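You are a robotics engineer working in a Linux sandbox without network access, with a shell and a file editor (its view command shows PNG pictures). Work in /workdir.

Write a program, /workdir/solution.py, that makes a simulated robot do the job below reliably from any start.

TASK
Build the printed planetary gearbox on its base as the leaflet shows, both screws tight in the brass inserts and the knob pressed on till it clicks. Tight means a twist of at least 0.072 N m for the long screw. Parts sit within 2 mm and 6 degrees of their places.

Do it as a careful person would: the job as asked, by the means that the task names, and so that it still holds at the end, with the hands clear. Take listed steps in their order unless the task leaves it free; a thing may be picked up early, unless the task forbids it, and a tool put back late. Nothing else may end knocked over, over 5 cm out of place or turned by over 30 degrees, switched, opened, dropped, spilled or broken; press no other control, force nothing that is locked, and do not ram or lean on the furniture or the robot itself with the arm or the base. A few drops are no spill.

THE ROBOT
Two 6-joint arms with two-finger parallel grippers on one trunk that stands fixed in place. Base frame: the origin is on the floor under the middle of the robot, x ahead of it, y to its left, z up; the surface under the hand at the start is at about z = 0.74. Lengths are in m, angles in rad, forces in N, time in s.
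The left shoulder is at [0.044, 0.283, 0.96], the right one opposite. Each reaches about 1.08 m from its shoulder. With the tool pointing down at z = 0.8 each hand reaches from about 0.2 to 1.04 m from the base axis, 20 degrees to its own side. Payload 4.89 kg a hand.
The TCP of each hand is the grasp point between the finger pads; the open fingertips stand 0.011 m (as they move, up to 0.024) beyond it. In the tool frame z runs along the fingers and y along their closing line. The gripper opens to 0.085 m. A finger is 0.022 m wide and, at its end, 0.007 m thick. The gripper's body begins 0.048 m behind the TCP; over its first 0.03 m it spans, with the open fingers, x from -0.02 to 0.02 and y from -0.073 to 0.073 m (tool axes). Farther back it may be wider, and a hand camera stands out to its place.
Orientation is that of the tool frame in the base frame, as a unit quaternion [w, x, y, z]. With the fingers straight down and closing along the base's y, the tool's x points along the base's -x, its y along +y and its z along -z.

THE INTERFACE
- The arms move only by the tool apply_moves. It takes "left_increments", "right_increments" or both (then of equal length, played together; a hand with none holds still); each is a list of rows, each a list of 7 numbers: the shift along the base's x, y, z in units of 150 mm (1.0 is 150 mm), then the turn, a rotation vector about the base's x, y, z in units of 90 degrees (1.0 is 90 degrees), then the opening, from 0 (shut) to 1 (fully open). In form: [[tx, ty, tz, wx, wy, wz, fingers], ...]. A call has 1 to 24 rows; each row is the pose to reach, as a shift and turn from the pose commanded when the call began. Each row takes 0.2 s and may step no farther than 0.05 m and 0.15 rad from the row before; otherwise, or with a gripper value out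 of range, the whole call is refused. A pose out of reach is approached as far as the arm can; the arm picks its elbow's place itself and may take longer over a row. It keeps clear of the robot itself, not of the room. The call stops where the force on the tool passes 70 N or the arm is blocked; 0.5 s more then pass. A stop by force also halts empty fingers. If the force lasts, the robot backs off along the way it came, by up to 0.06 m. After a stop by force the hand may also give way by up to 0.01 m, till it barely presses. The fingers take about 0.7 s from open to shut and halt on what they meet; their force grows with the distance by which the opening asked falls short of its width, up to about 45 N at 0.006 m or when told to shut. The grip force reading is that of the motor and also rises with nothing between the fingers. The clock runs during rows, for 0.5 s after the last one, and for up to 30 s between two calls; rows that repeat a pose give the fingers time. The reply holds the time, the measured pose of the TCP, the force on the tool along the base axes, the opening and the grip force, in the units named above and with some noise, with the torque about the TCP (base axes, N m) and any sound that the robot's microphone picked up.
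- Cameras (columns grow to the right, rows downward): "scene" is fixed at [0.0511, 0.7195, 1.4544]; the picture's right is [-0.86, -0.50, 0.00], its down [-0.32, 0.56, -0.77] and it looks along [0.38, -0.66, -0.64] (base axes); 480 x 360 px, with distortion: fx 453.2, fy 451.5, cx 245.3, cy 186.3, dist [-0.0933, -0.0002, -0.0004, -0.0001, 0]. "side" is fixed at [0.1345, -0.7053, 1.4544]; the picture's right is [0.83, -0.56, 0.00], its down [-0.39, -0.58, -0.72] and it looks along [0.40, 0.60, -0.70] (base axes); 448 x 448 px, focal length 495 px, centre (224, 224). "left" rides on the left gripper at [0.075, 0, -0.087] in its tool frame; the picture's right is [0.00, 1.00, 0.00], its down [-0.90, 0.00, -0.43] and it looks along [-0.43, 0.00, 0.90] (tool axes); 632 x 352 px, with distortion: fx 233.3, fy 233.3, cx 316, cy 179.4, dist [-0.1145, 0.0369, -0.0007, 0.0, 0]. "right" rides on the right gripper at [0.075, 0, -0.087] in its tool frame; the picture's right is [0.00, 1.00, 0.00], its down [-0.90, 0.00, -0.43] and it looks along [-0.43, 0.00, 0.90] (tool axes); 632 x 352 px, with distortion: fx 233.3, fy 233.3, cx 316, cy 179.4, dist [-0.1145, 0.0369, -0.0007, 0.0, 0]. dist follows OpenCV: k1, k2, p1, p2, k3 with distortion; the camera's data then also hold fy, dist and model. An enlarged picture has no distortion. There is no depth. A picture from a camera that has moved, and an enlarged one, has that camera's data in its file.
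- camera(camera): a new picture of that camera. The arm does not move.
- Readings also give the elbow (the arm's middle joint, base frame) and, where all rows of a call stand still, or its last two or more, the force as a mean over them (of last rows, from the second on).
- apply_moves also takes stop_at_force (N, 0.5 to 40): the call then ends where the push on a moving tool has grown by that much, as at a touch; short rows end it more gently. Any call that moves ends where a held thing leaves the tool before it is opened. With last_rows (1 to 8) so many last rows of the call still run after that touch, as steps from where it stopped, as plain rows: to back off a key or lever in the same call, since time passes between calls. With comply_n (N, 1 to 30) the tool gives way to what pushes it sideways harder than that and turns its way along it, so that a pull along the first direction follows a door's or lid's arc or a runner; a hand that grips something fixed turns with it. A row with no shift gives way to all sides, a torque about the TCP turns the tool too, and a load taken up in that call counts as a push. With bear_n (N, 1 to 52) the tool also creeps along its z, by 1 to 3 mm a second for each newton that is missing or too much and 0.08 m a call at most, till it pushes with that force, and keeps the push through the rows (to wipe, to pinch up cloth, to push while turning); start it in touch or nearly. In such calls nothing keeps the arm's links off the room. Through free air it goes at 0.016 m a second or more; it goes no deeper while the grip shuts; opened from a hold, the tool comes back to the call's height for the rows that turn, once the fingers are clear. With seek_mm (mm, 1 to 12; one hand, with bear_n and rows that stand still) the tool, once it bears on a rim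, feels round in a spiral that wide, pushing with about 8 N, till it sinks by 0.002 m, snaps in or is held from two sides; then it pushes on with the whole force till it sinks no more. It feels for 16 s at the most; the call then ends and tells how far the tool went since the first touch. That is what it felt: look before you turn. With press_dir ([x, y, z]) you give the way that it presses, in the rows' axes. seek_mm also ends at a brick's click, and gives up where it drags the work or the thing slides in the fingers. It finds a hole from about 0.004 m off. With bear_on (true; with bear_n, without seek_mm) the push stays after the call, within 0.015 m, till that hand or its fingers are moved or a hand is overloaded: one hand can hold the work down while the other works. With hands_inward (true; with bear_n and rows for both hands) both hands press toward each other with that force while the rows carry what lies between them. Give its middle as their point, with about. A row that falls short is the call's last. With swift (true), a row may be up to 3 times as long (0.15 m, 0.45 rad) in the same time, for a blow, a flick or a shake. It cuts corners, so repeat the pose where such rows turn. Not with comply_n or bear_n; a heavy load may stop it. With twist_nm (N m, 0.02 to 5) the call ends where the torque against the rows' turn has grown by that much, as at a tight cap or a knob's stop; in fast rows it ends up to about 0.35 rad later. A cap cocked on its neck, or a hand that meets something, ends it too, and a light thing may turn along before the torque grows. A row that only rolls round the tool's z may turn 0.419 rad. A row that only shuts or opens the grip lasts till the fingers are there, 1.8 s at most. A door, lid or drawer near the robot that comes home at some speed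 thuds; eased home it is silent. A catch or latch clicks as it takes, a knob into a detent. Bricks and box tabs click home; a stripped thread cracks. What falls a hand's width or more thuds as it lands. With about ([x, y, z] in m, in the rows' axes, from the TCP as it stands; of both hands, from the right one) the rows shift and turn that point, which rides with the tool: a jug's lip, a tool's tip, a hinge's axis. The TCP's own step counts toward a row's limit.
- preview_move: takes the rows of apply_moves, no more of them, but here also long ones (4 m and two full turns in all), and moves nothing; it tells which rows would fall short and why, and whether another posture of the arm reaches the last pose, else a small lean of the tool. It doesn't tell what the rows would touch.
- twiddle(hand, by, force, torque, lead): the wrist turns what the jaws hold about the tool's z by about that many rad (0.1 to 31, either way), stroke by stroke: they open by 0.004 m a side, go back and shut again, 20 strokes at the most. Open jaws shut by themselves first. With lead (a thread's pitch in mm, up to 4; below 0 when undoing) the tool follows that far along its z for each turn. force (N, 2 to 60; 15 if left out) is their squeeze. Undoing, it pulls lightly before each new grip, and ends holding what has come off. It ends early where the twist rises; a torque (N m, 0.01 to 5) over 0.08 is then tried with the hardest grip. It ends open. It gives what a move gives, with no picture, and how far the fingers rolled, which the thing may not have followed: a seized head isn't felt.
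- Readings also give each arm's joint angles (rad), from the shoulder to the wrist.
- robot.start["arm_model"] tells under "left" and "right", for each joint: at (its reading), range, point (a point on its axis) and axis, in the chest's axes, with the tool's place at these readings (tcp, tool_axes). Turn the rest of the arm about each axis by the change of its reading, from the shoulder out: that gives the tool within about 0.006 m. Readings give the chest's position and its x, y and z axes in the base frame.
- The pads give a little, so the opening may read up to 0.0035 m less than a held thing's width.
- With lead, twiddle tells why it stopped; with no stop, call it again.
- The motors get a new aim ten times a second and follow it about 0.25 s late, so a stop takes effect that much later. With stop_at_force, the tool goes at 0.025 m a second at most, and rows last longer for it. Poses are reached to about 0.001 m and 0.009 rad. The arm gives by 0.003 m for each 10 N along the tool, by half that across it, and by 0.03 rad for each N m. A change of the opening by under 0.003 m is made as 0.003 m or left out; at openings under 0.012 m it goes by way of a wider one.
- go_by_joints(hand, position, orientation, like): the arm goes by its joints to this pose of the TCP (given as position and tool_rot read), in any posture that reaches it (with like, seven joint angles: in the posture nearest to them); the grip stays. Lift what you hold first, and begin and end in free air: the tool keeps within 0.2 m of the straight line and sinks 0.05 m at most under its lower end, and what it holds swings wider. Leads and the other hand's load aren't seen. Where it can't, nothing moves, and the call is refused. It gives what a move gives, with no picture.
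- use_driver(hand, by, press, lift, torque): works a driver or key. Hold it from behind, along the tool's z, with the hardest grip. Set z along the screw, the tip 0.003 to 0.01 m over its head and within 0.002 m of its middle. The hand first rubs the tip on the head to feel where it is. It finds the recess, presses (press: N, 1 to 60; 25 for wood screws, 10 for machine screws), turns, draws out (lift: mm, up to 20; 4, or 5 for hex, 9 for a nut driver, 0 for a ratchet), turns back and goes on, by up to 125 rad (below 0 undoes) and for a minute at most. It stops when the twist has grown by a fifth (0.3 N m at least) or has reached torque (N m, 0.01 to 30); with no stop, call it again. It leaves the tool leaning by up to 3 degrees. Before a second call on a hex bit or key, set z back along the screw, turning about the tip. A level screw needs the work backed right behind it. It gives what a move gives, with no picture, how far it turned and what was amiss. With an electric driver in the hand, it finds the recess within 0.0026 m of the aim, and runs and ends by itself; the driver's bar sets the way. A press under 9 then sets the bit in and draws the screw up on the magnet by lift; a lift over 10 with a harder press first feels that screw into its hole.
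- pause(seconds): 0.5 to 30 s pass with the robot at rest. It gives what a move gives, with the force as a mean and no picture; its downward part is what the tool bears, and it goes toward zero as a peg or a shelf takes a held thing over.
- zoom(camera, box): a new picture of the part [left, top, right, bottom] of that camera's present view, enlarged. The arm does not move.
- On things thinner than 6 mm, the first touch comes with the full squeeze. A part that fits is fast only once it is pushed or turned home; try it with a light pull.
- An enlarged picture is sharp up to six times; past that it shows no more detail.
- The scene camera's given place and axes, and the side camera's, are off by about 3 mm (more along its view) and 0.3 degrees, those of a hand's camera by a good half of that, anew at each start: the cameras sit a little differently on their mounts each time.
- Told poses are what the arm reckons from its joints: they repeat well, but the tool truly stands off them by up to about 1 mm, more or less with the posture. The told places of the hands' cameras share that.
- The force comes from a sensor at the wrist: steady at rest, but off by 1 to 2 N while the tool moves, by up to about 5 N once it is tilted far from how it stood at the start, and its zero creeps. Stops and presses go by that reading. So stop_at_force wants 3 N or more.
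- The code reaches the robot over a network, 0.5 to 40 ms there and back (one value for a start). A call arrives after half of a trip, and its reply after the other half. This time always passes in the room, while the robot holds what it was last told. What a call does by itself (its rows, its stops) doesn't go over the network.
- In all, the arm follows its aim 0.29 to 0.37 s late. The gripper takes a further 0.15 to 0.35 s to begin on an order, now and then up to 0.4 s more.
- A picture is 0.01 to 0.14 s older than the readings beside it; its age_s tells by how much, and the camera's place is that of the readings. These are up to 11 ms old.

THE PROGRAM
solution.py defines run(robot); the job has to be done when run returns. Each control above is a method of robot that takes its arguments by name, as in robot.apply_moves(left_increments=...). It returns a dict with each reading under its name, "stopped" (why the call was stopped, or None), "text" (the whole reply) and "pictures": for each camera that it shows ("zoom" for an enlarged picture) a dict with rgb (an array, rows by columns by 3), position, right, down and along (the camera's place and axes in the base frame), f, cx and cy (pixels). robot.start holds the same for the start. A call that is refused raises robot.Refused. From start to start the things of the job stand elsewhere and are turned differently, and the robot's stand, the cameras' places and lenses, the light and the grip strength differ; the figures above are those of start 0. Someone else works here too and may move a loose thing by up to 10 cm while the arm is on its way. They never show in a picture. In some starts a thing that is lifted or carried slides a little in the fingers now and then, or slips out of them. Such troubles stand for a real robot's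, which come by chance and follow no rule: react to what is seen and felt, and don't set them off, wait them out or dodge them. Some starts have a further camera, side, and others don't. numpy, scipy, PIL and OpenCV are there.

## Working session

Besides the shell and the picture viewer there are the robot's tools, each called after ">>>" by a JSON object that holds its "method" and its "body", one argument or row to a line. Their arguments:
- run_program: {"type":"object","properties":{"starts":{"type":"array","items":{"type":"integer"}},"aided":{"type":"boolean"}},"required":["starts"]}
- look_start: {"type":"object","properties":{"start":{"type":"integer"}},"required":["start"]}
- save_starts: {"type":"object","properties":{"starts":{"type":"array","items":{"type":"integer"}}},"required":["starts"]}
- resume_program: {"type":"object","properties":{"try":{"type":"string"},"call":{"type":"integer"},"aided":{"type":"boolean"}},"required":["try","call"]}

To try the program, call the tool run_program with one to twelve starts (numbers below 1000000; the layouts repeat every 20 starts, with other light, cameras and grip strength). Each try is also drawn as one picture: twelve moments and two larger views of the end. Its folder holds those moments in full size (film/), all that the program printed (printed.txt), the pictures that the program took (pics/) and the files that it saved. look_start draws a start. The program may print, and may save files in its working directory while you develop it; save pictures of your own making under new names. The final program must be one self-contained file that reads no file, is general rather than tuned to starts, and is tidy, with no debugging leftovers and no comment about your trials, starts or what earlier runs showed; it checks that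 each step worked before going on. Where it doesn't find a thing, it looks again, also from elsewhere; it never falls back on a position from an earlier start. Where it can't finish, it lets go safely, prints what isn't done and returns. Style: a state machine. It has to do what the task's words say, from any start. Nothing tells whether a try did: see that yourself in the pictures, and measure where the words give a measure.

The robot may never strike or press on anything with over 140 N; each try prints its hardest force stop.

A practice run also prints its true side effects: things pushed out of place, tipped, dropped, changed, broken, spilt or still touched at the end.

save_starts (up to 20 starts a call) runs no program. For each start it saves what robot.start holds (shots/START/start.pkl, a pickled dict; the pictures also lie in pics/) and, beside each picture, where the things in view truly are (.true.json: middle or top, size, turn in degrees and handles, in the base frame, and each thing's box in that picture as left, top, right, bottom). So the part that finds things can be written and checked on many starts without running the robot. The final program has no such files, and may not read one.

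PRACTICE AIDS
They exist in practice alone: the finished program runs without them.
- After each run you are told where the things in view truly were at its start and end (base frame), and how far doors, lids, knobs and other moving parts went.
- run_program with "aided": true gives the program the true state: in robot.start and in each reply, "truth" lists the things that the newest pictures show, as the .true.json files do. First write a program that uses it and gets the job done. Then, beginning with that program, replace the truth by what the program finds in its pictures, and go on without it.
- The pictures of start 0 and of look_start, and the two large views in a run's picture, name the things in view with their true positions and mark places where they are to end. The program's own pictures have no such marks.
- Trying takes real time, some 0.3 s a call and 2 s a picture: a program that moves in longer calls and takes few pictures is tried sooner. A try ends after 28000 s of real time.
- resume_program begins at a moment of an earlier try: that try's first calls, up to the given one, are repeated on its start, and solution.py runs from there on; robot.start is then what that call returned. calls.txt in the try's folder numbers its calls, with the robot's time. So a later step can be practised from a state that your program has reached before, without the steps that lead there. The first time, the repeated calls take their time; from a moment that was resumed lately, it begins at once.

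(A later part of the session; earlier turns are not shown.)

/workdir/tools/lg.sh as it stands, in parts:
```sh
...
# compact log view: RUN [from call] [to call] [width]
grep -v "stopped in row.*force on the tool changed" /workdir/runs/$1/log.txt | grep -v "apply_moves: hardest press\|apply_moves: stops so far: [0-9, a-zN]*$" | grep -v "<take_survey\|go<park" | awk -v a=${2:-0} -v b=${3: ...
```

View /workdir/v/a.jpg

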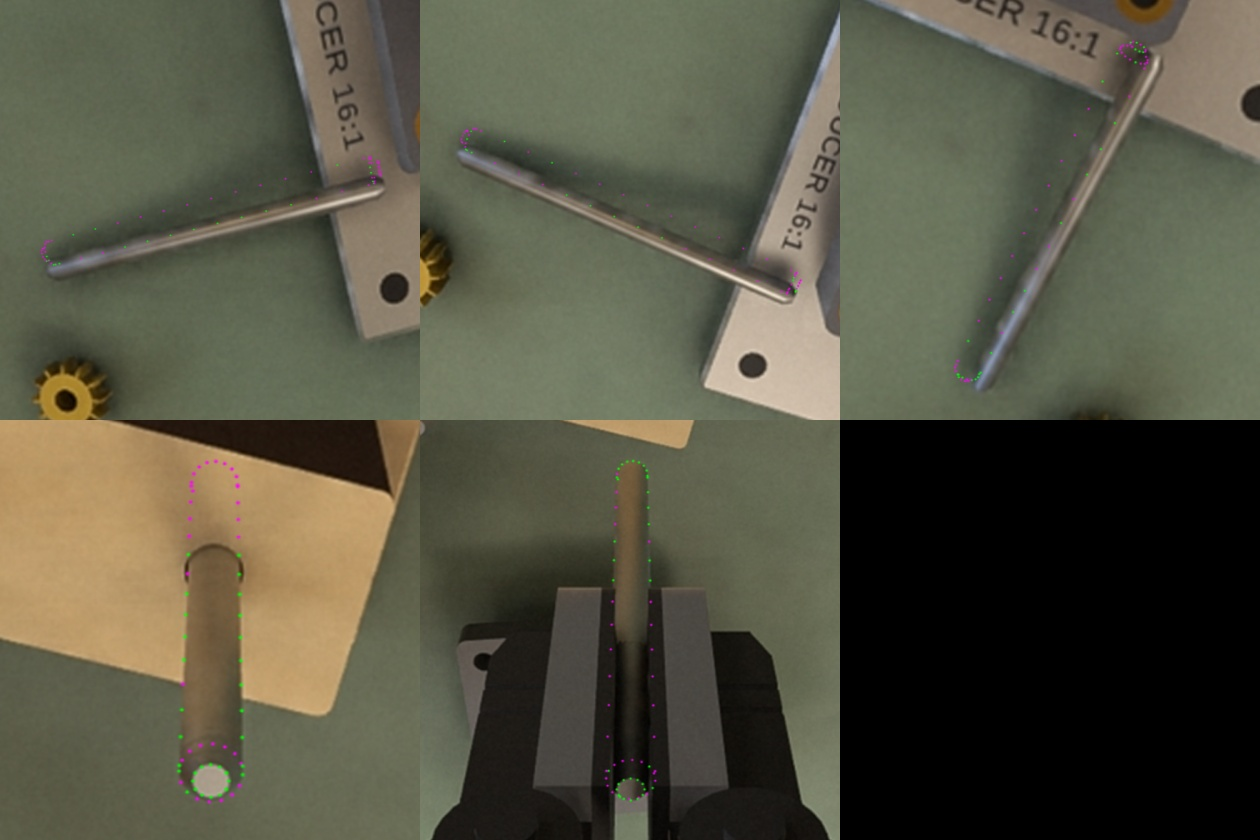

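```bash
cd /workdir; for r in runs/023*; do echo "$r: $(grep -c 'held thing' $r/log.txt) $(grep 'bear<steady' $r/log.txt | sed 's/.* w //' | tr '\n' ' ') | $(grep -B1 'held thing' $r/log.txt | grep -v 'held thing\|^--' | sed 's/  */ /g' | cut -c1-24 | tr '\n' ';')"; grep "use_driver" $r/log.txt | sed 's/  */ /g; s/hardest press[^|]*//; s/stops so far[^|]*//' | cut -c1-170; done; grep -h "hardest press" runs/023_start69/log.txt | sed 's/  */ /g' | cut -c1-200 | uniq -f2 | head -8
```

```text
runs/023_start69: 2 44.9  45.6   | == drive [the screws tig; go<rise #564 r [ 402.20;
 #555 use_driver: heard: click | turned: 0.0 | stopped: the twist has grown
 #563 use_driver: heard: click | turned: 0.0 | stopped: the twist has grown
runs/023_start70: 1 74.0   |  bear<press #604 r [ 439;
 #544 use_driver: heard: click | turned: 0.0 | stopped: the twist has grown
 #553 use_driver: heard: click | turned: 0.0 | stopped: the twist has grown
runs/023_start72: 0 72.4   | 
 #506 use_driver: heard: click | turned: 0.0 | stopped: the twist has grown
 #515 use_driver: heard: click | turned: 0.0 | stopped: the twist has grown
runs/023_start73: 2 72.9  72.9   | == carry [planet 2 of st; go<rise #518 r [ 443.50;
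 #509 use_driver: heard: click | turned: 0.0 | stopped: the twist has grown
 #517 use_driver: heard: click | turned: 0.0 | stopped: the twist has grown
runs/023_start74: 2  | == carry [planet 3 of st;== carry [dowel 1] call ;
runs/023_start75: 0 45.3   | 
 #468 use_driver: heard: click | turned: 0.0 | stopped: the twist has grown
 #477 use_driver: heard: click | turned: 0.0 | stopped: the twist has grown
runs/023_start76: 4 80.0  78.0  72.8   |  settle<drive #478 r [ 4; drive #501 [ 467.66 -16; go<drive #504 r [ 468.0;
 #479 use_driver: | stopped: the held thing left the tool; the commanded pose is now the measured one | turned: 0.0
 #509 use_driver: | turned: 0.0 | stopped: the bit has left its recess
 #532 use_driver: heard: click | | turned: 0.0 | stopped: the twist has grown
 #541 use_driver: heard: click | | turned: 0.0 | stopped: the twist has grown
runs/023_start77: 1 68.9   |  drive #463 [ 388.85 -35;
runs/023_start78: 3 41.5   |  go<rise #486 r [ 512.40; bear<press #534 r [ 490; bear<press #537 r [ 492;
 #475 use_driver: heard: click | turned: 0.0 | stopped: the twist has grown
 #485 use_driver: heard: click | turned: 0.0 | stopped: the twist has grown
runs/023_start79: 2 73.6  72.9  72.9  73.1   |  drive #636 [ 442.87 -7.; go<steady #687 l [ 426.;
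 #700 use_driver: heard: click, click | | turned: 0.0 | stopped: the twist has grown
 #708 use_driver: heard: click | | turned: 0.0 | stopped: the twist has grown
 #601 apply_moves: the right forearm leant on something, up to 69 N | hardest press of base, trunk or arm so far: 68 N | stops so far: 1 | stopped in row 8 (right hand): the arm was blocked (forearm o
 #602 apply_moves: hardest press of base, trunk or arm so far: 68 N | stops so far: 1
 #609 apply_moves: the right forearm leant on something, up to 44 N | hardest press of base, trunk or arm so far: 68 N | stops so far: 1
 #610 apply_moves: the right forearm leant on something, up to 51 N | hardest press of base, trunk or arm so far: 68 N | stops so far: 1
 #611 apply_moves: the right forearm leant on something, up to 39 N | hardest press of base, trunk or arm so far: 68 N | stops so far: 1
 #613 apply_moves: hardest press of base, trunk or arm so far: 68 N | stops so far: 1
 #623 apply_moves: heard: snap | hardest press of base, trunk or arm so far: 68 N | stops so far: 1
 #624 apply_moves: hardest press of base, trunk or arm so far: 68 N | stops so far: 1
```

```bash
cd /workdir; ls; wc -l src/*.py; cat src/a_head.py src/b_shape.py src/c_kinds.py
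```

```text
dev
pics
runs
shots
solution.py
src
start0
tools
v
   89 src/a_head.py
  109 src/b_shape.py
  104 src/c_kinds.py
  288 src/d_view.py
  121 src/e_survey.py
  225 src/f_hand.py
  130 src/g_room.py
   40 src/h_steps.py
  231 src/i_bench.py
  526 src/j_build.py
 1863 total
"""Builds the printed planetary gearbox on its base, in the order of the leaflet.

Things are found by their colours in a survey of the table and then measured by fitting
their edges in enlarged pictures. A state machine takes each part through
FIND, PICK, CARRY, FIT and CHECK, and goes back to an earlier state where one fails.
"""
import itertools
from typing import NamedTuple

import cv2
import numpy as np
from scipy.optimize import least_squares
from scipy.spatial.transform import Rotation

MM = 0.001
TABLE = 0.74
UP = np.array([0.0, 0.0, 1.0])


# ---------------------------------------------------------------- poses

def turn(vector):
    return Rotation.from_rotvec(vector).as_matrix()


def turn_vector(matrix):
    return Rotation.from_matrix(matrix[:3, :3]).as_rotvec()


def pose(position=(0, 0, 0), rotation=np.eye(3)):
    matrix = np.eye(4)
    matrix[:3, :3], matrix[:3, 3] = rotation, position
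    return matrix


def spin(angle):
    return pose(rotation=turn(UP * angle))


def lean(angle):
    return pose(rotation=turn([0, angle, 0]))


def shift(x=0.0, y=0.0, z=0.0):
    return pose((x, y, z))


def inverse(matrix):
    return np.linalg.inv(matrix)


def carry(matrix, points):
    return np.asarray(points) @ matrix[:3, :3].T + matrix[:3, 3]


def unit(vectors):
    return vectors / (np.linalg.norm(vectors, axis=-1, keepdims=True) + 1e-12)


def wrap(angle, period=2 * np.pi):
    return (angle + period / 2) % period - period / 2


def swing(axis):
    """The shortest turn that takes the vertical to this axis, as a rotation vector."""
    side = np.cross(UP, axis)
    if np.linalg.norm(side) < 1e-9:
        side = np.array([1e-9, 0, 0])
    return unit(side) * np.arccos(np.clip(axis[2], -1, 1))


def tilt_of(matrix):
    return np.arccos(np.clip(matrix[2, 2], -1, 1))


def yaw_of(matrix):
    level = turn(-swing(matrix[:3, 2])) @ matrix[:3, :3]
    return np.arctan2(level[1, 0], level[0, 0])


def upright(matrix):
    return pose(matrix[:3, 3]) @ spin(yaw_of(matrix))


def apart(a, b):
    """The level distance between two poses."""
    return np.linalg.norm(a[:2, 3] - b[:2, 3])


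# ---------------------------------------------------------------- shapes

# How the inside of an edge differs from its outside, as weights on red, green and blue.
ANY = (0, 0, 0)
DARKER = (-0.33, -0.33, -0.33)
LIGHTER = (0.33, 0.33, 0.33)
YELLOWER = (0.6, 0.2, -0.8)
REDDER = (0.7, -0.7, 0)
BLUER = (-0.7, 0, 0.7)


class Shape:
    """The edges that a thing shows and the solids that it fills. Sizes are given in mm."""

    def __init__(self):
        self.lines = np.zeros((0, 12))  # point, tangent, outward direction, look
        self.sides = []                 # cylinders whose outline depends on the view
        self.solids = []                # middle, half sizes, whether round

    def _add(self, points, tangents, outward, look):
        rows = np.hstack(np.broadcast_arrays(points * MM, tangents, outward, np.array(look, float)))
        self.lines = np.vstack([self.lines, rows])
        return self

    def rim(self, radius, z, look=ANY, at=((0, 0),)):
        count = int(np.clip(4 * radius + 6, 12, 56))
        angle = (np.arange(count) + 0.5) * 2 * np.pi / count
        out = np.column_stack([np.cos(angle), np.sin(angle), 0 * angle])
        for x, y in at:
            self._add(out * radius + (x, y, z), np.cross(UP, out), out, look)
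        return self

    def outline(self, half_x, half_y, z, look=ANY, at=(0, 0)):
        half = np.array([half_x, half_y, 0])
        for out in np.array([[1.0, 0, 0], [-1, 0, 0], [0, 1, 0], [0, -1, 0]]):
            along = np.cross(UP, out)
            length = abs(along @ half) - min(4, min(half_x, half_y) / 3)
            steps = np.linspace(-length, length, int(np.clip(length / 2, 4, 14)))[:, None]
            self._add(out * half + along * steps + (*at, z), along, out, look)
        return self

    def panel(self, x, half_y, low, high, look):
        """A rectangle on an upright face."""
        flat = Shape().outline((high - low) / 2, half_y, x, look, ((low + high) / 2, 0))
        self.lines = np.vstack([self.lines, flat.lines[:, [2, 1, 0, 5, 4, 3, 8, 7, 6, 9, 10, 11]]])
        return self

    def cylinder(self, radius, low, high, look=None, at=((0, 0),)):
        for x, y in at:
            middle = np.array([x, y, (low + high) / 2]) * MM
            half = np.array([radius, radius, (high - low) / 2]) * MM
            self.solids.append((middle, half, True))
            if look is not None:
                self.sides.append((middle, half, look))
        return self

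    def box(self, half_x, half_y, low, high, at=(0, 0)):
        self.solids.append((np.array([*at, (low + high) / 2]) * MM,
                            np.array([half_x, half_y, (high - low) / 2]) * MM, False))
        return self

    def plus(self, other, offset):
        """This shape joined with another one that is shifted by the offset (m)."""
        both = Shape()
        both.lines = np.vstack([self.lines, other.lines + np.r_[offset, np.zeros(9)]])
        both.sides = self.sides + [(middle + offset, *rest) for middle, *rest in other.sides]
        both.solids = self.solids + [(middle + offset, *rest) for middle, *rest in other.solids]
        return both

    def edges(self, eye):
        """The edge rows that can be seen from a point given in the shape's frame."""
        rows = [self.lines]
        for middle, half, look in self.sides:
            sight = (eye - middle) * (1, 1, 0)
            if np.linalg.norm(sight) < half[0] + 0.15 * abs(eye[2] - middle[2]):
                continue
            steps = np.linspace(-1, 1, int(np.clip(half[2] / MM, 3, 14))) * (half[2] - 1.2 * MM)
            angle = np.arccos(half[0] / np.linalg.norm(sight))
            for side in (-angle, angle):
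                out = turn(UP * side) @ unit(sight)
                points = middle + out * half[0] + steps[:, None] * UP
                rows.append(np.hstack(np.broadcast_arrays(points, UP, out, np.array(look, float))))
        rows = np.vstack(rows)
        return rows[~self.hides(rows[:, :3], eye)]

    def hides(self, points, eye, grow=-0.2 * MM):
        hidden = np.zeros(len(points), bool)
        ray = eye - points + 1e-12
        for middle, half, is_round in self.solids:
            start, half = points - middle, half + grow
            ends = np.sort([(-half - start) / ray, (half - start) / ray], axis=0)
            if is_round:
                a, b = (ray[:, :2] ** 2).sum(1), (ray[:, :2] * start[:, :2]).sum(1)
                square = b * b - a * ((start[:, :2] ** 2).sum(1) - half[0] ** 2)
                root = np.sqrt(np.maximum(square, 0))
                ends[:, :, 0] = ends[:, :, 1] = (-b - root) / a, (-b + root) / a
            hidden |= np.maximum(ends[0].max(1), 0) < np.minimum(ends[1].min(1), 1)
        return hidden

    def hulls(self):
        """Points that span each solid."""
        angle = np.arange(12) * np.pi / 6
        disc = np.column_stack([np.cos(angle), np.sin(angle)])
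        square = np.array([[1, 1], [1, -1], [-1, -1], [-1, 1]])
        return [middle + half * np.array([(x, y, z) for z in (-1, 1)
                                          for x, y in (disc if is_round else square)])
                for middle, half, is_round in self.solids]


# ---------------------------------------------------------------- the things of the kit

PINS = [(15 * np.cos(a), 15 * np.sin(a)) for a in np.arange(3) * 2 * np.pi / 3]
INSERTS = [(-22.5, 22.5), (22.5, -22.5)]
DOWEL_HOLES = [(22.5, 22.5), (-22.5, -22.5)]
CORNERS = INSERTS + DOWEL_HOLES
RACK_SLOTS = [-52.5, -17.5, 17.5, 52.5]
BOARD_PEGS = [(x, y) for x in (-20, 22, 64) for y in (-28, 28)]


class Kind:
    """A sort of thing. Its frame has the origin at its lower end and z up, as it is built in. Sizes in mm.

    mark: height and rings (colour, inner and outer radius, weight) by which it is spotted
    period: the turn after which it looks the same, 0 if it is round
    width, middle: size and height of the section that is gripped; tips: where the fingertips reach to
    rests: tilt (degrees) and height of the ground under it, for the ways in which it is laid out
    falls: tilts at which it may lie after a fall
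    sure: the share of its edges that must agree with a picture
    teeth: the height of a gear's upper face
    """

    def __init__(self, name, shape, mark=None, period=0.0, width=0.0, middle=0.0, tips=0.0,
                 rests=((0, 0),), falls=(), either_way=False, sure=0.5, teeth=0.0):
        self.name, self.shape, self.mark, self.period = name, shape, mark, period
        self.width, self.middle, self.tips = width * MM, UP * middle * MM, tips * MM
        self.rests, self.falls, self.either_way, self.sure, self.teeth = rests, falls, either_way, sure, teeth
        self.hull = np.vstack(shape.hulls())
        self.height = self.hull[:, 2].max()
        self.size = np.ptp(self.hull, axis=0).max()
        self.stands = self.height < 0.05


def carrier(stem, low):
    shape = Shape().cylinder(stem, 0, low).cylinder(20, low + 0.65, low + 7.35, ANY)
    shape.rim(20, low + 7.35).rim(20, low + 0.65).cylinder(2.45, low + 8, low + 17.7, ANY, PINS)
    return shape.rim(1.55, low + 19, ANY, PINS).rim(2.45, low + 17.7, ANY, PINS)


def square(high):
    shape = Shape().box(29.05, 29.05, 0, high).outline(29.05, 29.05, high).outline(29.05, 29.05, 0)
    return shape.rim(2.72, high, DARKER, CORNERS).rim(2.72, 0, DARKER, CORNERS)


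BASE = Kind("base", Shape().box(60, 45, 0, 10).box(29, 29, 10, 30).outline(59.5, 44.5, 9.5)
            .rim(3.2, 10, DARKER, [(x, y) for x in (-50, 50) for y in (-35, 35)])
            .outline(29.05, 29.05, 30).rim(11.12, 30, DARKER).rim(4.5, 30, YELLOWER, INSERTS)
            .rim(2.26, 30, DARKER, INSERTS).rim(2.6, 30, DARKER, DOWEL_HOLES),
            (30, [("grey", 13, 26, 0.6), ("table", 30, 42, -1), ("light", 13, 20, 0.6), ("light", 0, 9, -0.6)]),
            np.pi, sure=0.3)
BEARING = Kind("bearing", Shape().cylinder(11, 0, 7, ANY).rim(3.97, 7).rim(5.97, 7, LIGHTER).rim(9.38, 7, DARKER)
               .rim(11, 7).rim(11, 0).rim(3.97, 0).rim(5.97, 0, LIGHTER).rim(9.38, 0, DARKER),
               (20, [("dim", 6.5, 9, 1), ("dim", 12, 16, -1), ("dim", 3.5, 5.5, -0.3)]),
               width=22, middle=5, tips=2.5, rests=[(0, 13), (0, 0), (0, 6)], falls=(18, 35, 65, 90),
               either_way=True)
OUTPUT_CARRIER = Kind("output carrier", carrier(3.95, 16), (22, [("red", 0, 14, 1)]), 2 * np.pi / 3,
                      width=40, middle=20, tips=15.5, rests=[(0, 0), (45, 0)], falls=(25, 90, 120, 180), sure=0.4)
MIDDLE_CARRIER = Kind("middle carrier", carrier(8.6, 13), (20, [("teal", 0, 14, 1)]), 2 * np.pi / 3,
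                      width=40, middle=17, tips=14.5, rests=[(0, 0), (49, 0)], falls=(25, 90, 120, 180), sure=0.4)
PLANET = Kind("planet", Shape().cylinder(6, 0, 12).cylinder(8.5, 2, 10, YELLOWER).rim(2.59, 12, DARKER)
              .rim(6.03, 12, LIGHTER).rim(2.59, 0, DARKER).rim(6.03, 0, LIGHTER),
              (13, [("yellow", 3, 7, 1), ("yellow", 12, 16, -1)]),
              width=17, middle=7, tips=3, rests=[(0, 0), (0, 6)], falls=(15, 30, 50, 70, 90),
              either_way=True, teeth=12)
RING = Kind("ring", square(24).rim(23.9, 24, DARKER).rim(23.9, 0, DARKER),
            (24, [("orange", 25, 29, 1), ("orange", 38, 44, -1)]), np.pi / 2,
            width=58, middle=15, tips=8, falls=(12, 30, 90), either_way=True)
SUN = Kind("sun gear", Shape().cylinder(8.6, 0, 10).cylinder(3.95, 13, 40.7, ANY).rim(2.8, 42)
           .rim(3.95, 40.7).rim(5.9, 11.6),
           (11, [("pale", 0, 7, 1), ("table", 13, 18, 0.7), ("all", 13, 18, -0.7)]),
           width=8, middle=30, tips=20, falls=(25, 70, 85, 98), sure=0.35, teeth=12)
COVER = Kind("cover", square(8).rim(11.16, 8, DARKER).rim(4.4, 4).rim(4.4, 0),
             (18, [("grey", 12, 26, 1), ("table", 38, 44, 0.3), ("all", 38, 44, -0.3)]), np.pi / 2,
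             width=58, middle=4, tips=0.8, rests=[(0, 10), (0, 0)], falls=(12, 28, 180))
KNOB = Kind("knob", Shape().cylinder(9, 0, 11).cylinder(17, 11.1, 21.05, DARKER).rim(17, 21.05, DARKER)
            .rim(17, 11.1, DARKER),
            (20, [("black", 0, 14, 1), ("black", 21, 26, -1)]),
            width=34, middle=16, tips=10.5, falls=(25, 54, 90, 180), sure=0.35)
DOWEL = Kind("dowel", Shape().cylinder(2.5, 1.5, 76.5, ANY).cylinder(1.4, 0, 78).rim(2.5, 1.5).rim(2.5, 76.5)
             .rim(1.4, 0).rim(1.4, 78),
             width=5, middle=65, tips=52, falls=(72, 81, 90), either_way=True, sure=0.4)
SCREW_HEAD = (Shape().cylinder(4.5, 61, 64, ANY).cylinder(3.6, 64, 65).rim(4.5, 61).rim(4.5, 64)
              .rim(3.6, 65).rim(2.75, 65))
SCREW = Kind("screw", SCREW_HEAD.plus(Shape().cylinder(2.6, 0, 61, ANY).rim(2.5, 0), 0 * UP),
             width=9, middle=62.5, tips=58, falls=(70, 79, 88, 97, 106), sure=0.35)
DRIVER = Kind("driver", Shape().box(21, 21, 123, 222).box(16, 16, 222, 226).cylinder(12, 98, 123)
              .cylinder(3.45, 30, 98, ANY).cylinder(3.05, 13.6, 30, ANY).cylinder(1.5, 9, 13.6).rim(3.05, 13.6)
              .outline(5.1, 1.15, 226, LIGHTER).outline(1.15, 5.1, 226, LIGHTER).outline(20.8, 20.8, 221, BLUER)
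              .panel(21.1, 12.9, 130.6, 195.9, DARKER).panel(-21.1, 12.9, 130.6, 195.9, DARKER),
              (226, [("blue", 7, 18, 1), ("blue", 0, 2, -0.5)]), np.pi,
              width=42, middle=200, tips=180, rests=[(0, 9)], falls=(80, 90), sure=0.4)
BLOCK = Kind("block", Shape().box(52.5, 35, 0, 70).outline(52.5, 35, 70, REDDER).rim(5, 70, DARKER),
             period=np.pi, sure=0.3)
RACK = Kind("rack", Shape().box(67.5, 12, 0, 36).outline(67.5, 12.1, 36, LIGHTER)
            .box(27, 22, 0, 22, (-40.4, -50)).outline(27, 22, 22, LIGHTER, (-40.4, -50))
            .rim(4, 22, DARKER, [(-40.4, -50)]).box(50, 23, 0, 12, (38, -50))
            .rim(9.05, 12, DARKER, [(12.5, -50), (62.5, -50)]).box(79, 45, 0, 6, (9, -30)),
            (22, [("light", 0, 3, -0.6), ("light", 6, 10, 0.6), ("wood", 7, 18, 0.6), ("all", 7, 18, -0.6)],
             (-40.4, -50)), 2 * np.pi)
BOARD = Kind("board", Shape().box(85, 50, 0, 6).outline(85, 50, 6, REDDER)
             .cylinder(2.5, 6, 14, at=BOARD_PEGS).cylinder(8, 6, 13, at=[(-62, -28), (-62, 28)])
             .cylinder(3.5, 13, 18, at=[(-62, -28), (-62, 28)]), period=2 * np.pi, sure=0.3)
```

```bash
cd /workdir; cat src/d_view.py src/e_survey.py
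```

```text
# ---------------------------------------------------------------- measuring in pictures

WOBBLE = 0.15 * MM
CHANCE = 0.25   # the share of edges that agree with a picture by chance


def sample(image, pixels):
    """The image at these places, NaN outside it."""
    flat = pixels.reshape(-1, 2).astype(np.float32)
    padded = np.vstack([flat, np.zeros((-len(flat) % 512, 2), np.float32)]).reshape(-1, 512, 2)
    values = cv2.remap(image, padded, None, cv2.INTER_LINEAR, borderValue=(np.nan,) * 4)
    return values.reshape(-1, *image.shape[2:])[:len(flat)].reshape(pixels.shape[:-1] + image.shape[2:])


def contrast(inside, outside, look, level):
    difference = (inside - outside) / (level[..., None] + 15)
    plain = np.sqrt((difference ** 2).mean(-1))
    return np.nan_to_num(np.where(look.any(-1), (difference * look).sum(-1), plain))


def camera_pose(picture):
    axes = np.column_stack([picture["right"], picture["down"], picture["along"]])
    return pose(picture["position"], Rotation.from_matrix(axes).as_matrix())


class View:
    """An enlarged picture with the place of its camera and the blinds: shapes that block the sight."""

    def __init__(self, picture, mount, blinds=()):
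        self.told = camera_pose(picture)
        self.told_focal = picture["f"]
        self.centre = np.array([picture["cx"], picture["cy"]]) - 0.5
        self.rgb = np.asarray(picture["rgb"])
        self.blinds = list(blinds)
        self.softened = {}
        self.correct(mount)

    def correct(self, mount):
        """Applies the camera's true seat on the hand: shift, turn and change of focal length."""
        self.camera = self.told @ pose(mount[:3], turn(mount[3:6]))
        self.eye = self.camera[:3, 3]
        self.focal = self.told_focal * (1 + mount[6])

    def image(self, blur=0.8):
        blur = max(round(blur * 2) / 2, 0.8)
        if blur not in self.softened:
            self.softened = {blur: cv2.GaussianBlur(self.rgb.astype(np.float32), (0, 0), blur)}
        return self.softened[blur]

    def edginess(self):
        tones = np.log(self.image() + 12)
        slopes = [cv2.Sobel(tones, -1, *order, scale=0.25) for order in ((1, 0), (0, 1))]
        return np.hypot(*slopes).max(-1)

    def project(self, points):
        local = (points - self.eye) @ self.camera[:3, :3]
        return local[..., :2] / np.maximum(local[..., 2:], 0.01) * self.focal + self.centre

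    def scale(self, point):
        """Pixels to the metre at a point."""
        return self.focal / max((point - self.eye) @ self.camera[:3, 2], 0.01)

    def shows(self, points, margin=3):
        pixels = self.project(points)
        inside = ((pixels > margin) & (pixels < np.array(self.rgb.shape[1::-1]) - margin)).all(-1)
        for shape, place in self.blinds:
            back = inverse(place)
            inside &= ~shape.hides(carry(back, points), carry(back, self.eye))
        return inside

    def edges(self, shape, place):
        """The shape's edges in sight: own points, outward directions in the picture, looks."""
        rows = shape.edges(carry(inverse(place), self.eye))
        rows = rows[self.shows(carry(place, rows[:, :3]))]
        pixels, along, out = (self.project(carry(place, rows[:, :3] + 1e-4 * step))
                              for step in (0, rows[:, 3:6], rows[:, 6:9]))
        normals = unit(along - pixels)[:, ::-1] * (1, -1)
        normals *= np.sign(((out - pixels) * normals).sum(1) + 1e-12)[:, None]
        return rows[:, :3], normals, rows[:, 9:]

    def match(self, shape, place, reach, wobble=0):
        """Looks for each edge within reach (pixels): own points, normals, pixels, weights."""
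        points, normals, looks = self.edges(shape, place)
        if len(points) == 0:
            return points, normals, normals, np.zeros(0)
        pixels = self.project(carry(place, points)) + wobble
        steps = np.arange(-np.ceil(reach) - 1.5, np.ceil(reach) + 1.6, 0.5)
        profile = sample(self.image(), pixels[:, None] + normals[:, None] * steps[:, None])
        level = np.nan_to_num(profile).mean((1, 2))[:, None]
        strength = contrast(profile[:, :-4], profile[:, 4:], looks[:, None], level)
        before, peak, after, steps = strength[:, :-2], strength[:, 1:-1], strength[:, 2:], steps[3:-3]
        merit = np.sqrt(np.maximum(peak, 0)) * ((peak >= before) & (peak > after))
        merit *= np.exp(-(steps / reach) ** 2 / 2)
        best = np.arange(len(points)), merit.argmax(1)
        before, peak, after = before[best], peak[best], after[best]
        offset = steps[best[1]] + (before - after) / np.minimum(4 * (before - 2 * peak + after), -1e-6)
        weights = np.clip((peak - 0.025) / 0.05, 0, 1) * (merit[best] > 0)
        return points, normals, pixels + normals * np.clip(offset, -reach, reach)[:, None], weights


def scan(shape, views, places, offsets, step):
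    """How well the edges show for each of the places, shifted by each of the offsets."""
    scores = np.full((len(views), len(places), len(offsets)), np.nan)
    for i, view in enumerate(views):
        gap = max(0.7 * step * view.scale(places[0][:3, 3]), 1.0)
        image = view.image(0.6 * gap)
        for j, place in enumerate(places):
            points, normals, looks = view.edges(shape, place)
            if len(points) < 12:
                continue
            pixels = view.project(carry(place, points) + offsets[:, None])
            inside, outside = sample(image, pixels - gap * normals), sample(image, pixels + gap * normals)
            strength = contrast(inside, outside, looks, (inside + outside).mean(-1) / 2)
            scores[i, j] = np.tanh(strength / 0.2).mean(1)
    return np.nansum(scores, 0) / np.maximum(np.isfinite(scores).sum(0), 1)


def grid(reach, step):
    line = np.arange(-round(reach / step), round(reach / step) + 1) * step
    return np.array([(x, y, 0) for x in line for y in line if np.hypot(x, y) <= reach + step / 2])


def best_of(shape, views, places, offsets, step, count=1):
    """The best shift for each of the best places."""
    scores = scan(shape, views, places, offsets, step)
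    return [pose(offsets[scores[j].argmax()]) @ places[j] for j in np.argsort(-scores.max(1))[:count]]


class Fit(NamedTuple):
    """A pose, with the share and the number of edges by which the pictures bear it out."""
    place: np.ndarray
    share: float = 0.0
    count: int = 0

    @property
    def evidence(self):
        return (self.share - CHANCE) * self.count

    def beats(self, other, margin=0.06):
        return self.evidence > other.evidence + margin * other.count


def best_fit(fits):
    return max(fits, key=lambda found: found.evidence)


def fit(shape, views, place, doubt, reach=1.5 * MM, pivot=(0, 0, 0), axes=np.eye(3)):
    """Moves the shape onto its edges.

    doubt says how far (three shifts of the pivot, three turns, in the axes) it may lie from the given pose.
    Each picture may be shifted a little too, as the camera's place is not told exactly.
    """
    prior, scales = place, np.array([view.scale(place[:3, 3]) for view in views])
    stiffness = np.diag(1 / np.r_[np.maximum(doubt, 1e-6), np.repeat(WOBBLE * scales, 2)] ** 2)
    stiffness[:6, :6] = np.kron(np.eye(2), axes) @ stiffness[:6, :6] @ np.kron(np.eye(2), axes.T)
    wobbles = np.zeros((len(views), 2))
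    for fraction in (1, 0.6, 0.35, 0.2, 0.1, 0):
        reaches = np.maximum(fraction * reach * scales, 1.8)
        matches = [view.match(shape, place, r, wobble) for view, r, wobble in zip(views, reaches, wobbles)]
        for _ in range(3):
            centre, agree = carry(place, pivot), []
            away = np.r_[centre - carry(prior, pivot), turn_vector(place @ inverse(prior)), wobbles.ravel()]
            normal, pull = stiffness.copy(), stiffness @ away
            for i, (view, (points, normals, pixels, weights)) in enumerate(zip(views, matches)):
                world = carry(place, points)
                seen = view.project(world)
                errors = ((seen + wobbles[i] - pixels) * normals).sum(1)
                slopes = ((view.project(world + np.eye(3)[:, None] * 1e-5) - seen) * normals).sum(2).T / 1e-5
                slopes = np.hstack([slopes, np.cross(world - centre, slopes), np.kron(np.eye(len(views))[i], normals)])
                agree.append(weights * (np.abs(errors) < np.clip(0.15 * MM * scales[i], 0.6, 1.5)))
                weights = weights / (1 + (errors / (0.3 * reaches[i])) ** 2) ** 2
                normal += slopes.T @ (slopes * weights[:, None])
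                pull += slopes.T @ (errors * weights)
            change = -np.linalg.solve(normal, pull)
            place = pose(centre + change[:3], turn(change[3:6])) @ pose(-centre) @ place
            wobbles += change[6:].reshape(-1, 2)
    agree = np.concatenate(agree)
    count = max(len(agree), 20)
    return Fit(place, agree.sum() / count, count)


def doubts(level=0.0, height=0.0, tilt=0.0, yaw=0.0):
    return np.array([level * MM, level * MM, height * MM, tilt, tilt, yaw])


def locate(kind, views, place, doubt, reach=6 * MM, shape=None):
    """Fits a thing at a pose, or at the place within reach of it that clearly suits the pictures better."""
    shape = shape or kind.shape
    span = min(kind.period / 2, 2 * doubt[5])
    places = [place @ spin(angle) for angle in np.linspace(-span, span, 1 + 2 * int(span / 0.07))]
    step = max(reach / 8, 0.6 * MM)
    there, *others = (fit(shape, views, start, doubt, 1.5 * step, kind.middle)
                      for start in [place, *best_of(shape, views, places, grid(reach, step), step, 2)])
    return best_fit(others) if best_fit(others).beats(there, 0.03) else there


def fit_held(kind, views, tool, grasp):
    """Fits a thing in the fingers. Returns the fit and whether it has clearly slid or turned from the grasp.

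    One camera cannot tell how far away a thin thing is, so such a thing is taken to slide only downward.
    """
    axes, held, is_thin = tool[:3, :3], tool @ grasp, kind.width < 10 * MM
    grip, yaw = tool @ pose(carry(grasp, kind.middle)), 0.015 if kind is DRIVER else 0.05 * (kind.period > 0)

    def refit(start, across, along, turning):
        doubt = np.array([across * MM, 0.5 * MM, along * MM, 0.012, turning, yaw])
        return fit(kind.shape, views, start, doubt, MM + kind.height / 70, kind.middle, axes)

    def loosely(starts):
        return best_fit(refit(start, 0.4 if is_thin else 1.5, 2, 0.04) for start in starts)

    firm = refit(held, 0.4, 0.4, 0.015 if kind.stands else 0.004)
    slides = np.outer(np.arange(-12, 17) * MM, unit(UP @ axes * (-1, 0, -1)) @ axes.T)
    moved = loosely([held, *(pose(slides[i]) @ held for i in (10, 14)), *best_of(kind.shape, views, [held], slides, MM)])
    if max(firm.share, moved.share) < 1.2 * kind.sure:
        angles = np.arange(-25, 26) * min(MM / kind.size, 0.025)
        places = [grip @ lean(angle) @ inverse(grip) @ held for angle in angles]
        if not is_thin:
            slides = np.array([(x, 0, z) for x in range(-7, 8) for z in range(-8, 15)]) * MM @ axes.T
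        turned = loosely(best_of(kind.shape, views, places, slides, MM, 4))
        moved = turned if turned.beats(moved, 0.1) else moved
    return (moved, True) if moved.beats(firm, 0.1) else (firm, False)


def rest_poses(kind, tilt, ground, point, pivot):
    """The poses in which a thing may lie, tilted so (degrees) on a ground (mm), with its pivot over a point."""
    step = np.clip(6 * MM / kind.size, 0.06, 0.35)
    headings = np.arange(0, 2 * np.pi, step) if tilt % 180 else [0]
    spins = np.arange(0, kind.period - 1e-6, 0.5 if tilt % 180 else min(step, 0.15)) if kind.period else [0]
    if tilt == 90 and kind.period == np.pi / 2:
        spins = [0]
    places = [shift(*point[:2]) @ spin(heading) @ lean(np.radians(tilt)) @ spin(angle) @ pose(-pivot)
              for heading in headings for angle in spins]
    return [shift(z=TABLE + ground * MM - carry(place, kind.hull)[:, 2].min()) @ place for place in places]


def rummage(kind, views, point, grounds):
    """Finds a thing that lies near a point in whatever way, on one of the grounds (mm over the table)."""
    centre, fits, doubt = UP * kind.height / 2, [], doubts(5, 3, 0.2, 0.2)
    reach = np.clip(0.35 * kind.size, 12 * MM, 22 * MM)
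    for tilt, ground in {*kind.rests, *itertools.product((0, *kind.falls), grounds)}:
        places = rest_poses(kind, tilt, ground, point, centre)
        for start in best_of(kind.shape, views, places, grid(reach, reach / 7), reach / 7, 2):
            start = best_of(kind.shape, views, [start], grid(4 * MM, MM), MM)[0]
            fits.append(fit(kind.shape, views, start, doubt, 3 * MM, centre))
    return fit(kind.shape, views, best_fit(fits).place, doubt, 1.5 * MM, centre)


def to_tooth(kind, views, place):
    """A gear's pose, turned so that its x axis runs through a tooth."""
    angle = np.radians(np.arange(0, 360, 0.5))
    ridges = []
    for view, (radius, drop) in itertools.product(views, ((6.5, 0), (7, 0.05), (7.5, 0.2), (8, 0.5))):
        circle = np.column_stack([radius * np.cos(angle), radius * np.sin(angle), 0 * angle + kind.teeth - drop])
        points = carry(place, circle * MM)
        light = np.log(sample(view.image(), view.project(points))[:, :2].mean(1) + 8)
        light[~view.shows(points)] = np.nan
        ridge = np.tanh((light - np.maximum(np.roll(light, 9), np.roll(light, -9))) / 0.2)
        ridges.append(np.maximum(np.nan_to_num(ridge), 0).reshape(12, 60))
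    ridge = np.vstack(ridges).mean(0)
    phase = np.angle((np.maximum(ridge - ridge.mean(), 0) * np.exp(12j * angle[:60])).sum()) / 12
    return place @ spin(phase)


def calibrate(views, shape, place):
    """Finds the camera's true seat on the hand from views of the gearbox. Returns it with the gearbox's pose."""
    spread = np.r_[np.repeat([1.5, 2, 3, 10, 50], [3, 3, 1, 2, 1]) * MM, np.full(3 * len(views), WOBBLE)]

    def unpack(values):
        for view in views:
            view.correct(values[:7])
        return shift(*values[7:9]) @ place @ spin(values[9])

    def errors(values):
        base, rows = unpack(values), [0.5 * values / spread]
        for view, wobble, (points, normals, pixels, weights) in zip(views, values[10:].reshape(-1, 3), matches):
            rows.append(((view.project(carry(base, points) + wobble) - pixels) * normals).sum(1) * weights)
        return np.concatenate(rows)

    values = np.zeros(len(spread))
    for _ in range(2):
        base = unpack(values)
        matches = [view.match(shape, locate(BASE, [view], base, doubts(5, 5, 0.01, 0.03), shape=shape).place, 1.8)
                   for view in views]
        values = least_squares(errors, values, loss="soft_l1", f_scale=0.5, x_scale=1e-3).x
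    return values[:7], unpack(values)


# ---------------------------------------------------------------- finding things on the table

# Ranges of brightness, red against green and blue against green, as logarithms against the table's.
COLOURS = {
    "table": ((-1.2, 0.7), (-0.10, 0.09), (-0.12, 0.09)),
    "yellow": ((-0.8, 1), (0.1, 0.5), (-2, -0.42)),
    "wood": ((-0.3, 1.2), (0.15, 0.6), (-0.6, -0.05)),
    "orange": ((-1, 1), (0.5, 1.2), (-1.2, -0.2)),
    "red": ((-1.5, 1), (0.5, 2), (-0.18, 0.35)),
    "teal": ((-1.2, 1), (-1.2, -0.17), (0, 0.35)),
    "blue": ((-1.2, 1), (-1.2, -0.05), (0.45, 2)),
    "grey": ((-0.7, 0.6), (0.03, 0.33), (0.06, 0.35)),
    "pale": ((-0.4, 1.5), (0.06, 0.3), (0, 0.3)),
    "dim": ((-4, -0.15), (-0.1, 0.45), (-0.15, 0.5)),
    "black": ((-4, -0.6), (-0.15, 0.45), (-0.05, 0.5)),
}
AREA = np.array([[0.10, -0.70], [0.90, 0.65]])


def area_points(cell, height):
    x, y = np.meshgrid(*(np.arange(low, high, cell) for low, high in AREA.T), indexing="ij")
    return np.dstack([x, y, np.full_like(x, height)])


def ring_kernel(inner, outer, cell):
    line = np.arange(-int(outer / cell), int(outer / cell) + 1) * cell
    radius = np.hypot(*np.meshgrid(line, line))
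    kernel = ((radius >= inner) & (radius <= outer)).astype(np.float32)
    return kernel / kernel.sum()


class Survey:
    """A set of pictures of the table from above."""

    CELL = 1.5 * MM

    def __init__(self, views):
        self.views = views
        bare = area_points(0.01, TABLE)[15:45, 40:100]
        pixels = np.vstack([sample(view.image(), view.project(bare)).reshape(-1, 3) for view in views])
        table = np.nanmedian(pixels, axis=0)
        self.colours = []
        for view in views:
            red, green, blue = np.log((view.image() + 4) / (table + 4)).transpose(2, 0, 1)
            tones = np.dstack([(red + green + blue) / 3, red - green, blue - green])
            masks = {name: cv2.inRange(tones, *np.array(ranges, float).T) > 0
                     for name, ranges in COLOURS.items()}
            self.colours.append(dict(masks, light=tones[..., 0].copy(), all=np.ones(red.shape, bool)))

    def colour(self, index, name, pixels):
        return sample(self.colours[index][name].astype(np.float32), pixels)

    def nearest(self, point, count=3):
        views = [view for view in self.views if view.shows(point[None], 12)[0]]
        return sorted(views, key=lambda view: np.linalg.norm(view.eye - point))[:count]

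    def peaks(self, maps, points, count, least, spacing):
        """The strongest places of maps over the table, one map for each picture. Two must show a place."""
        strength = np.sort(maps, axis=0)[-2:].mean(0)
        peaks, least = [], max(least, 0.3 * strength.max())
        while len(peaks) < count and strength.max() > least:
            row, column = np.unravel_index(strength.argmax(), strength.shape)
            peaks.append((points[row, column], strength.max()))
            cv2.circle(strength, (int(column), int(row)), int(spacing / self.CELL), 0, -1)
        return peaks

    def spots(self, kind, count):
        """The places that look most like the kind's mark."""
        height, rings = kind.mark[:2]
        points = area_points(self.CELL, TABLE + height * MM)
        marks = []
        for index, view in enumerate(self.views):
            pixels, mark = view.project(points), 0
            for name, inner, outer, weight in rings:
                seen = self.colour(index, name, pixels)
                kernel = ring_kernel(inner * MM, outer * MM, self.CELL)
                mark = mark + weight * cv2.filter2D(np.nan_to_num(seen), -1, kernel)
            marks.append(np.where(np.isnan(seen), 0, mark))
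        return self.peaks(marks, points, count, 0.12, max(12 * MM, kind.width / 2))

    def changes(self, earlier, kind, ignored, count):
        """The places that show edges which the earlier survey lacks, but for those on a map of ignored places."""
        points, maps = area_points(self.CELL, TABLE + 6 * MM), []
        ignored = cv2.dilate(ignored.astype(np.uint8), np.ones((13, 13)))[map_cells(points)]
        for views in zip(self.views, earlier.views):
            new, old = (sample(view.edginess(), view.project(points)) for view in views)
            gain = np.nan_to_num(new - 1.3 * cv2.dilate(np.nan_to_num(old, nan=9), np.ones((3, 3))))
            gain = np.clip(gain, 0, 0.25) * (1 - ignored)
            maps.append(cv2.GaussianBlur(gain, (0, 0), max(kind.size / 4, 6 * MM) / self.CELL))
        return self.peaks(maps, points, count, 0.002, max(15 * MM, kind.size / 2))

    def measure(self, kind, poses, reach=4.5 * MM):
        """Fits a thing near the one of these poses that suits the pictures best, resting as its kind does."""
        views = self.nearest(carry(poses[0], UP * kind.height))
        if not views:
            return Fit(poses[0])
        doubt = doubts(5, 1, 0.2 if tilt_of(poses[0]) > 0.1 else 0, 0.2 if kind.period else 0)
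        starts = best_of(kind.shape, views, poses, grid(reach, 1.5 * MM), 1.5 * MM, 2)
        found = best_fit(fit(kind.shape, views, start, doubt, 2.5 * MM, kind.middle) for start in starts)
        lowest = carry(found.place, kind.hull)[:, 2].min()
        drop = min((TABLE + ground * MM - lowest for _, ground in kind.rests), key=abs)
        return found._replace(place=shift(z=drop) @ found.place)

    def find(self, kind, count=1):
        """The likeliest poses of things of a kind as they are laid out, the best first."""
        pivot = np.r_[kind.mark[2], 0] * MM if len(kind.mark) > 2 else kind.middle
        candidates = []
        for spot, mark in self.spots(kind, count + (11 if kind is BASE else 4)):
            fits = []
            for tilt, ground in kind.rests:
                if not (tilt and fits[0].share > 0.45):
                    fits.append(self.measure(kind, rest_poses(kind, tilt, ground, spot, pivot)))
            found = max(fits, key=lambda found: found.share)
            candidates.append((found.place, found.share + 0.4 * min(mark, 1)))
        kept = []
        for place, merit in sorted(candidates, key=lambda candidate: -candidate[1]):
            if merit > 0.25 and all(apart(place, other) > 12 * MM for other in kept):
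                kept.append(place)
        return kept[:count]
```

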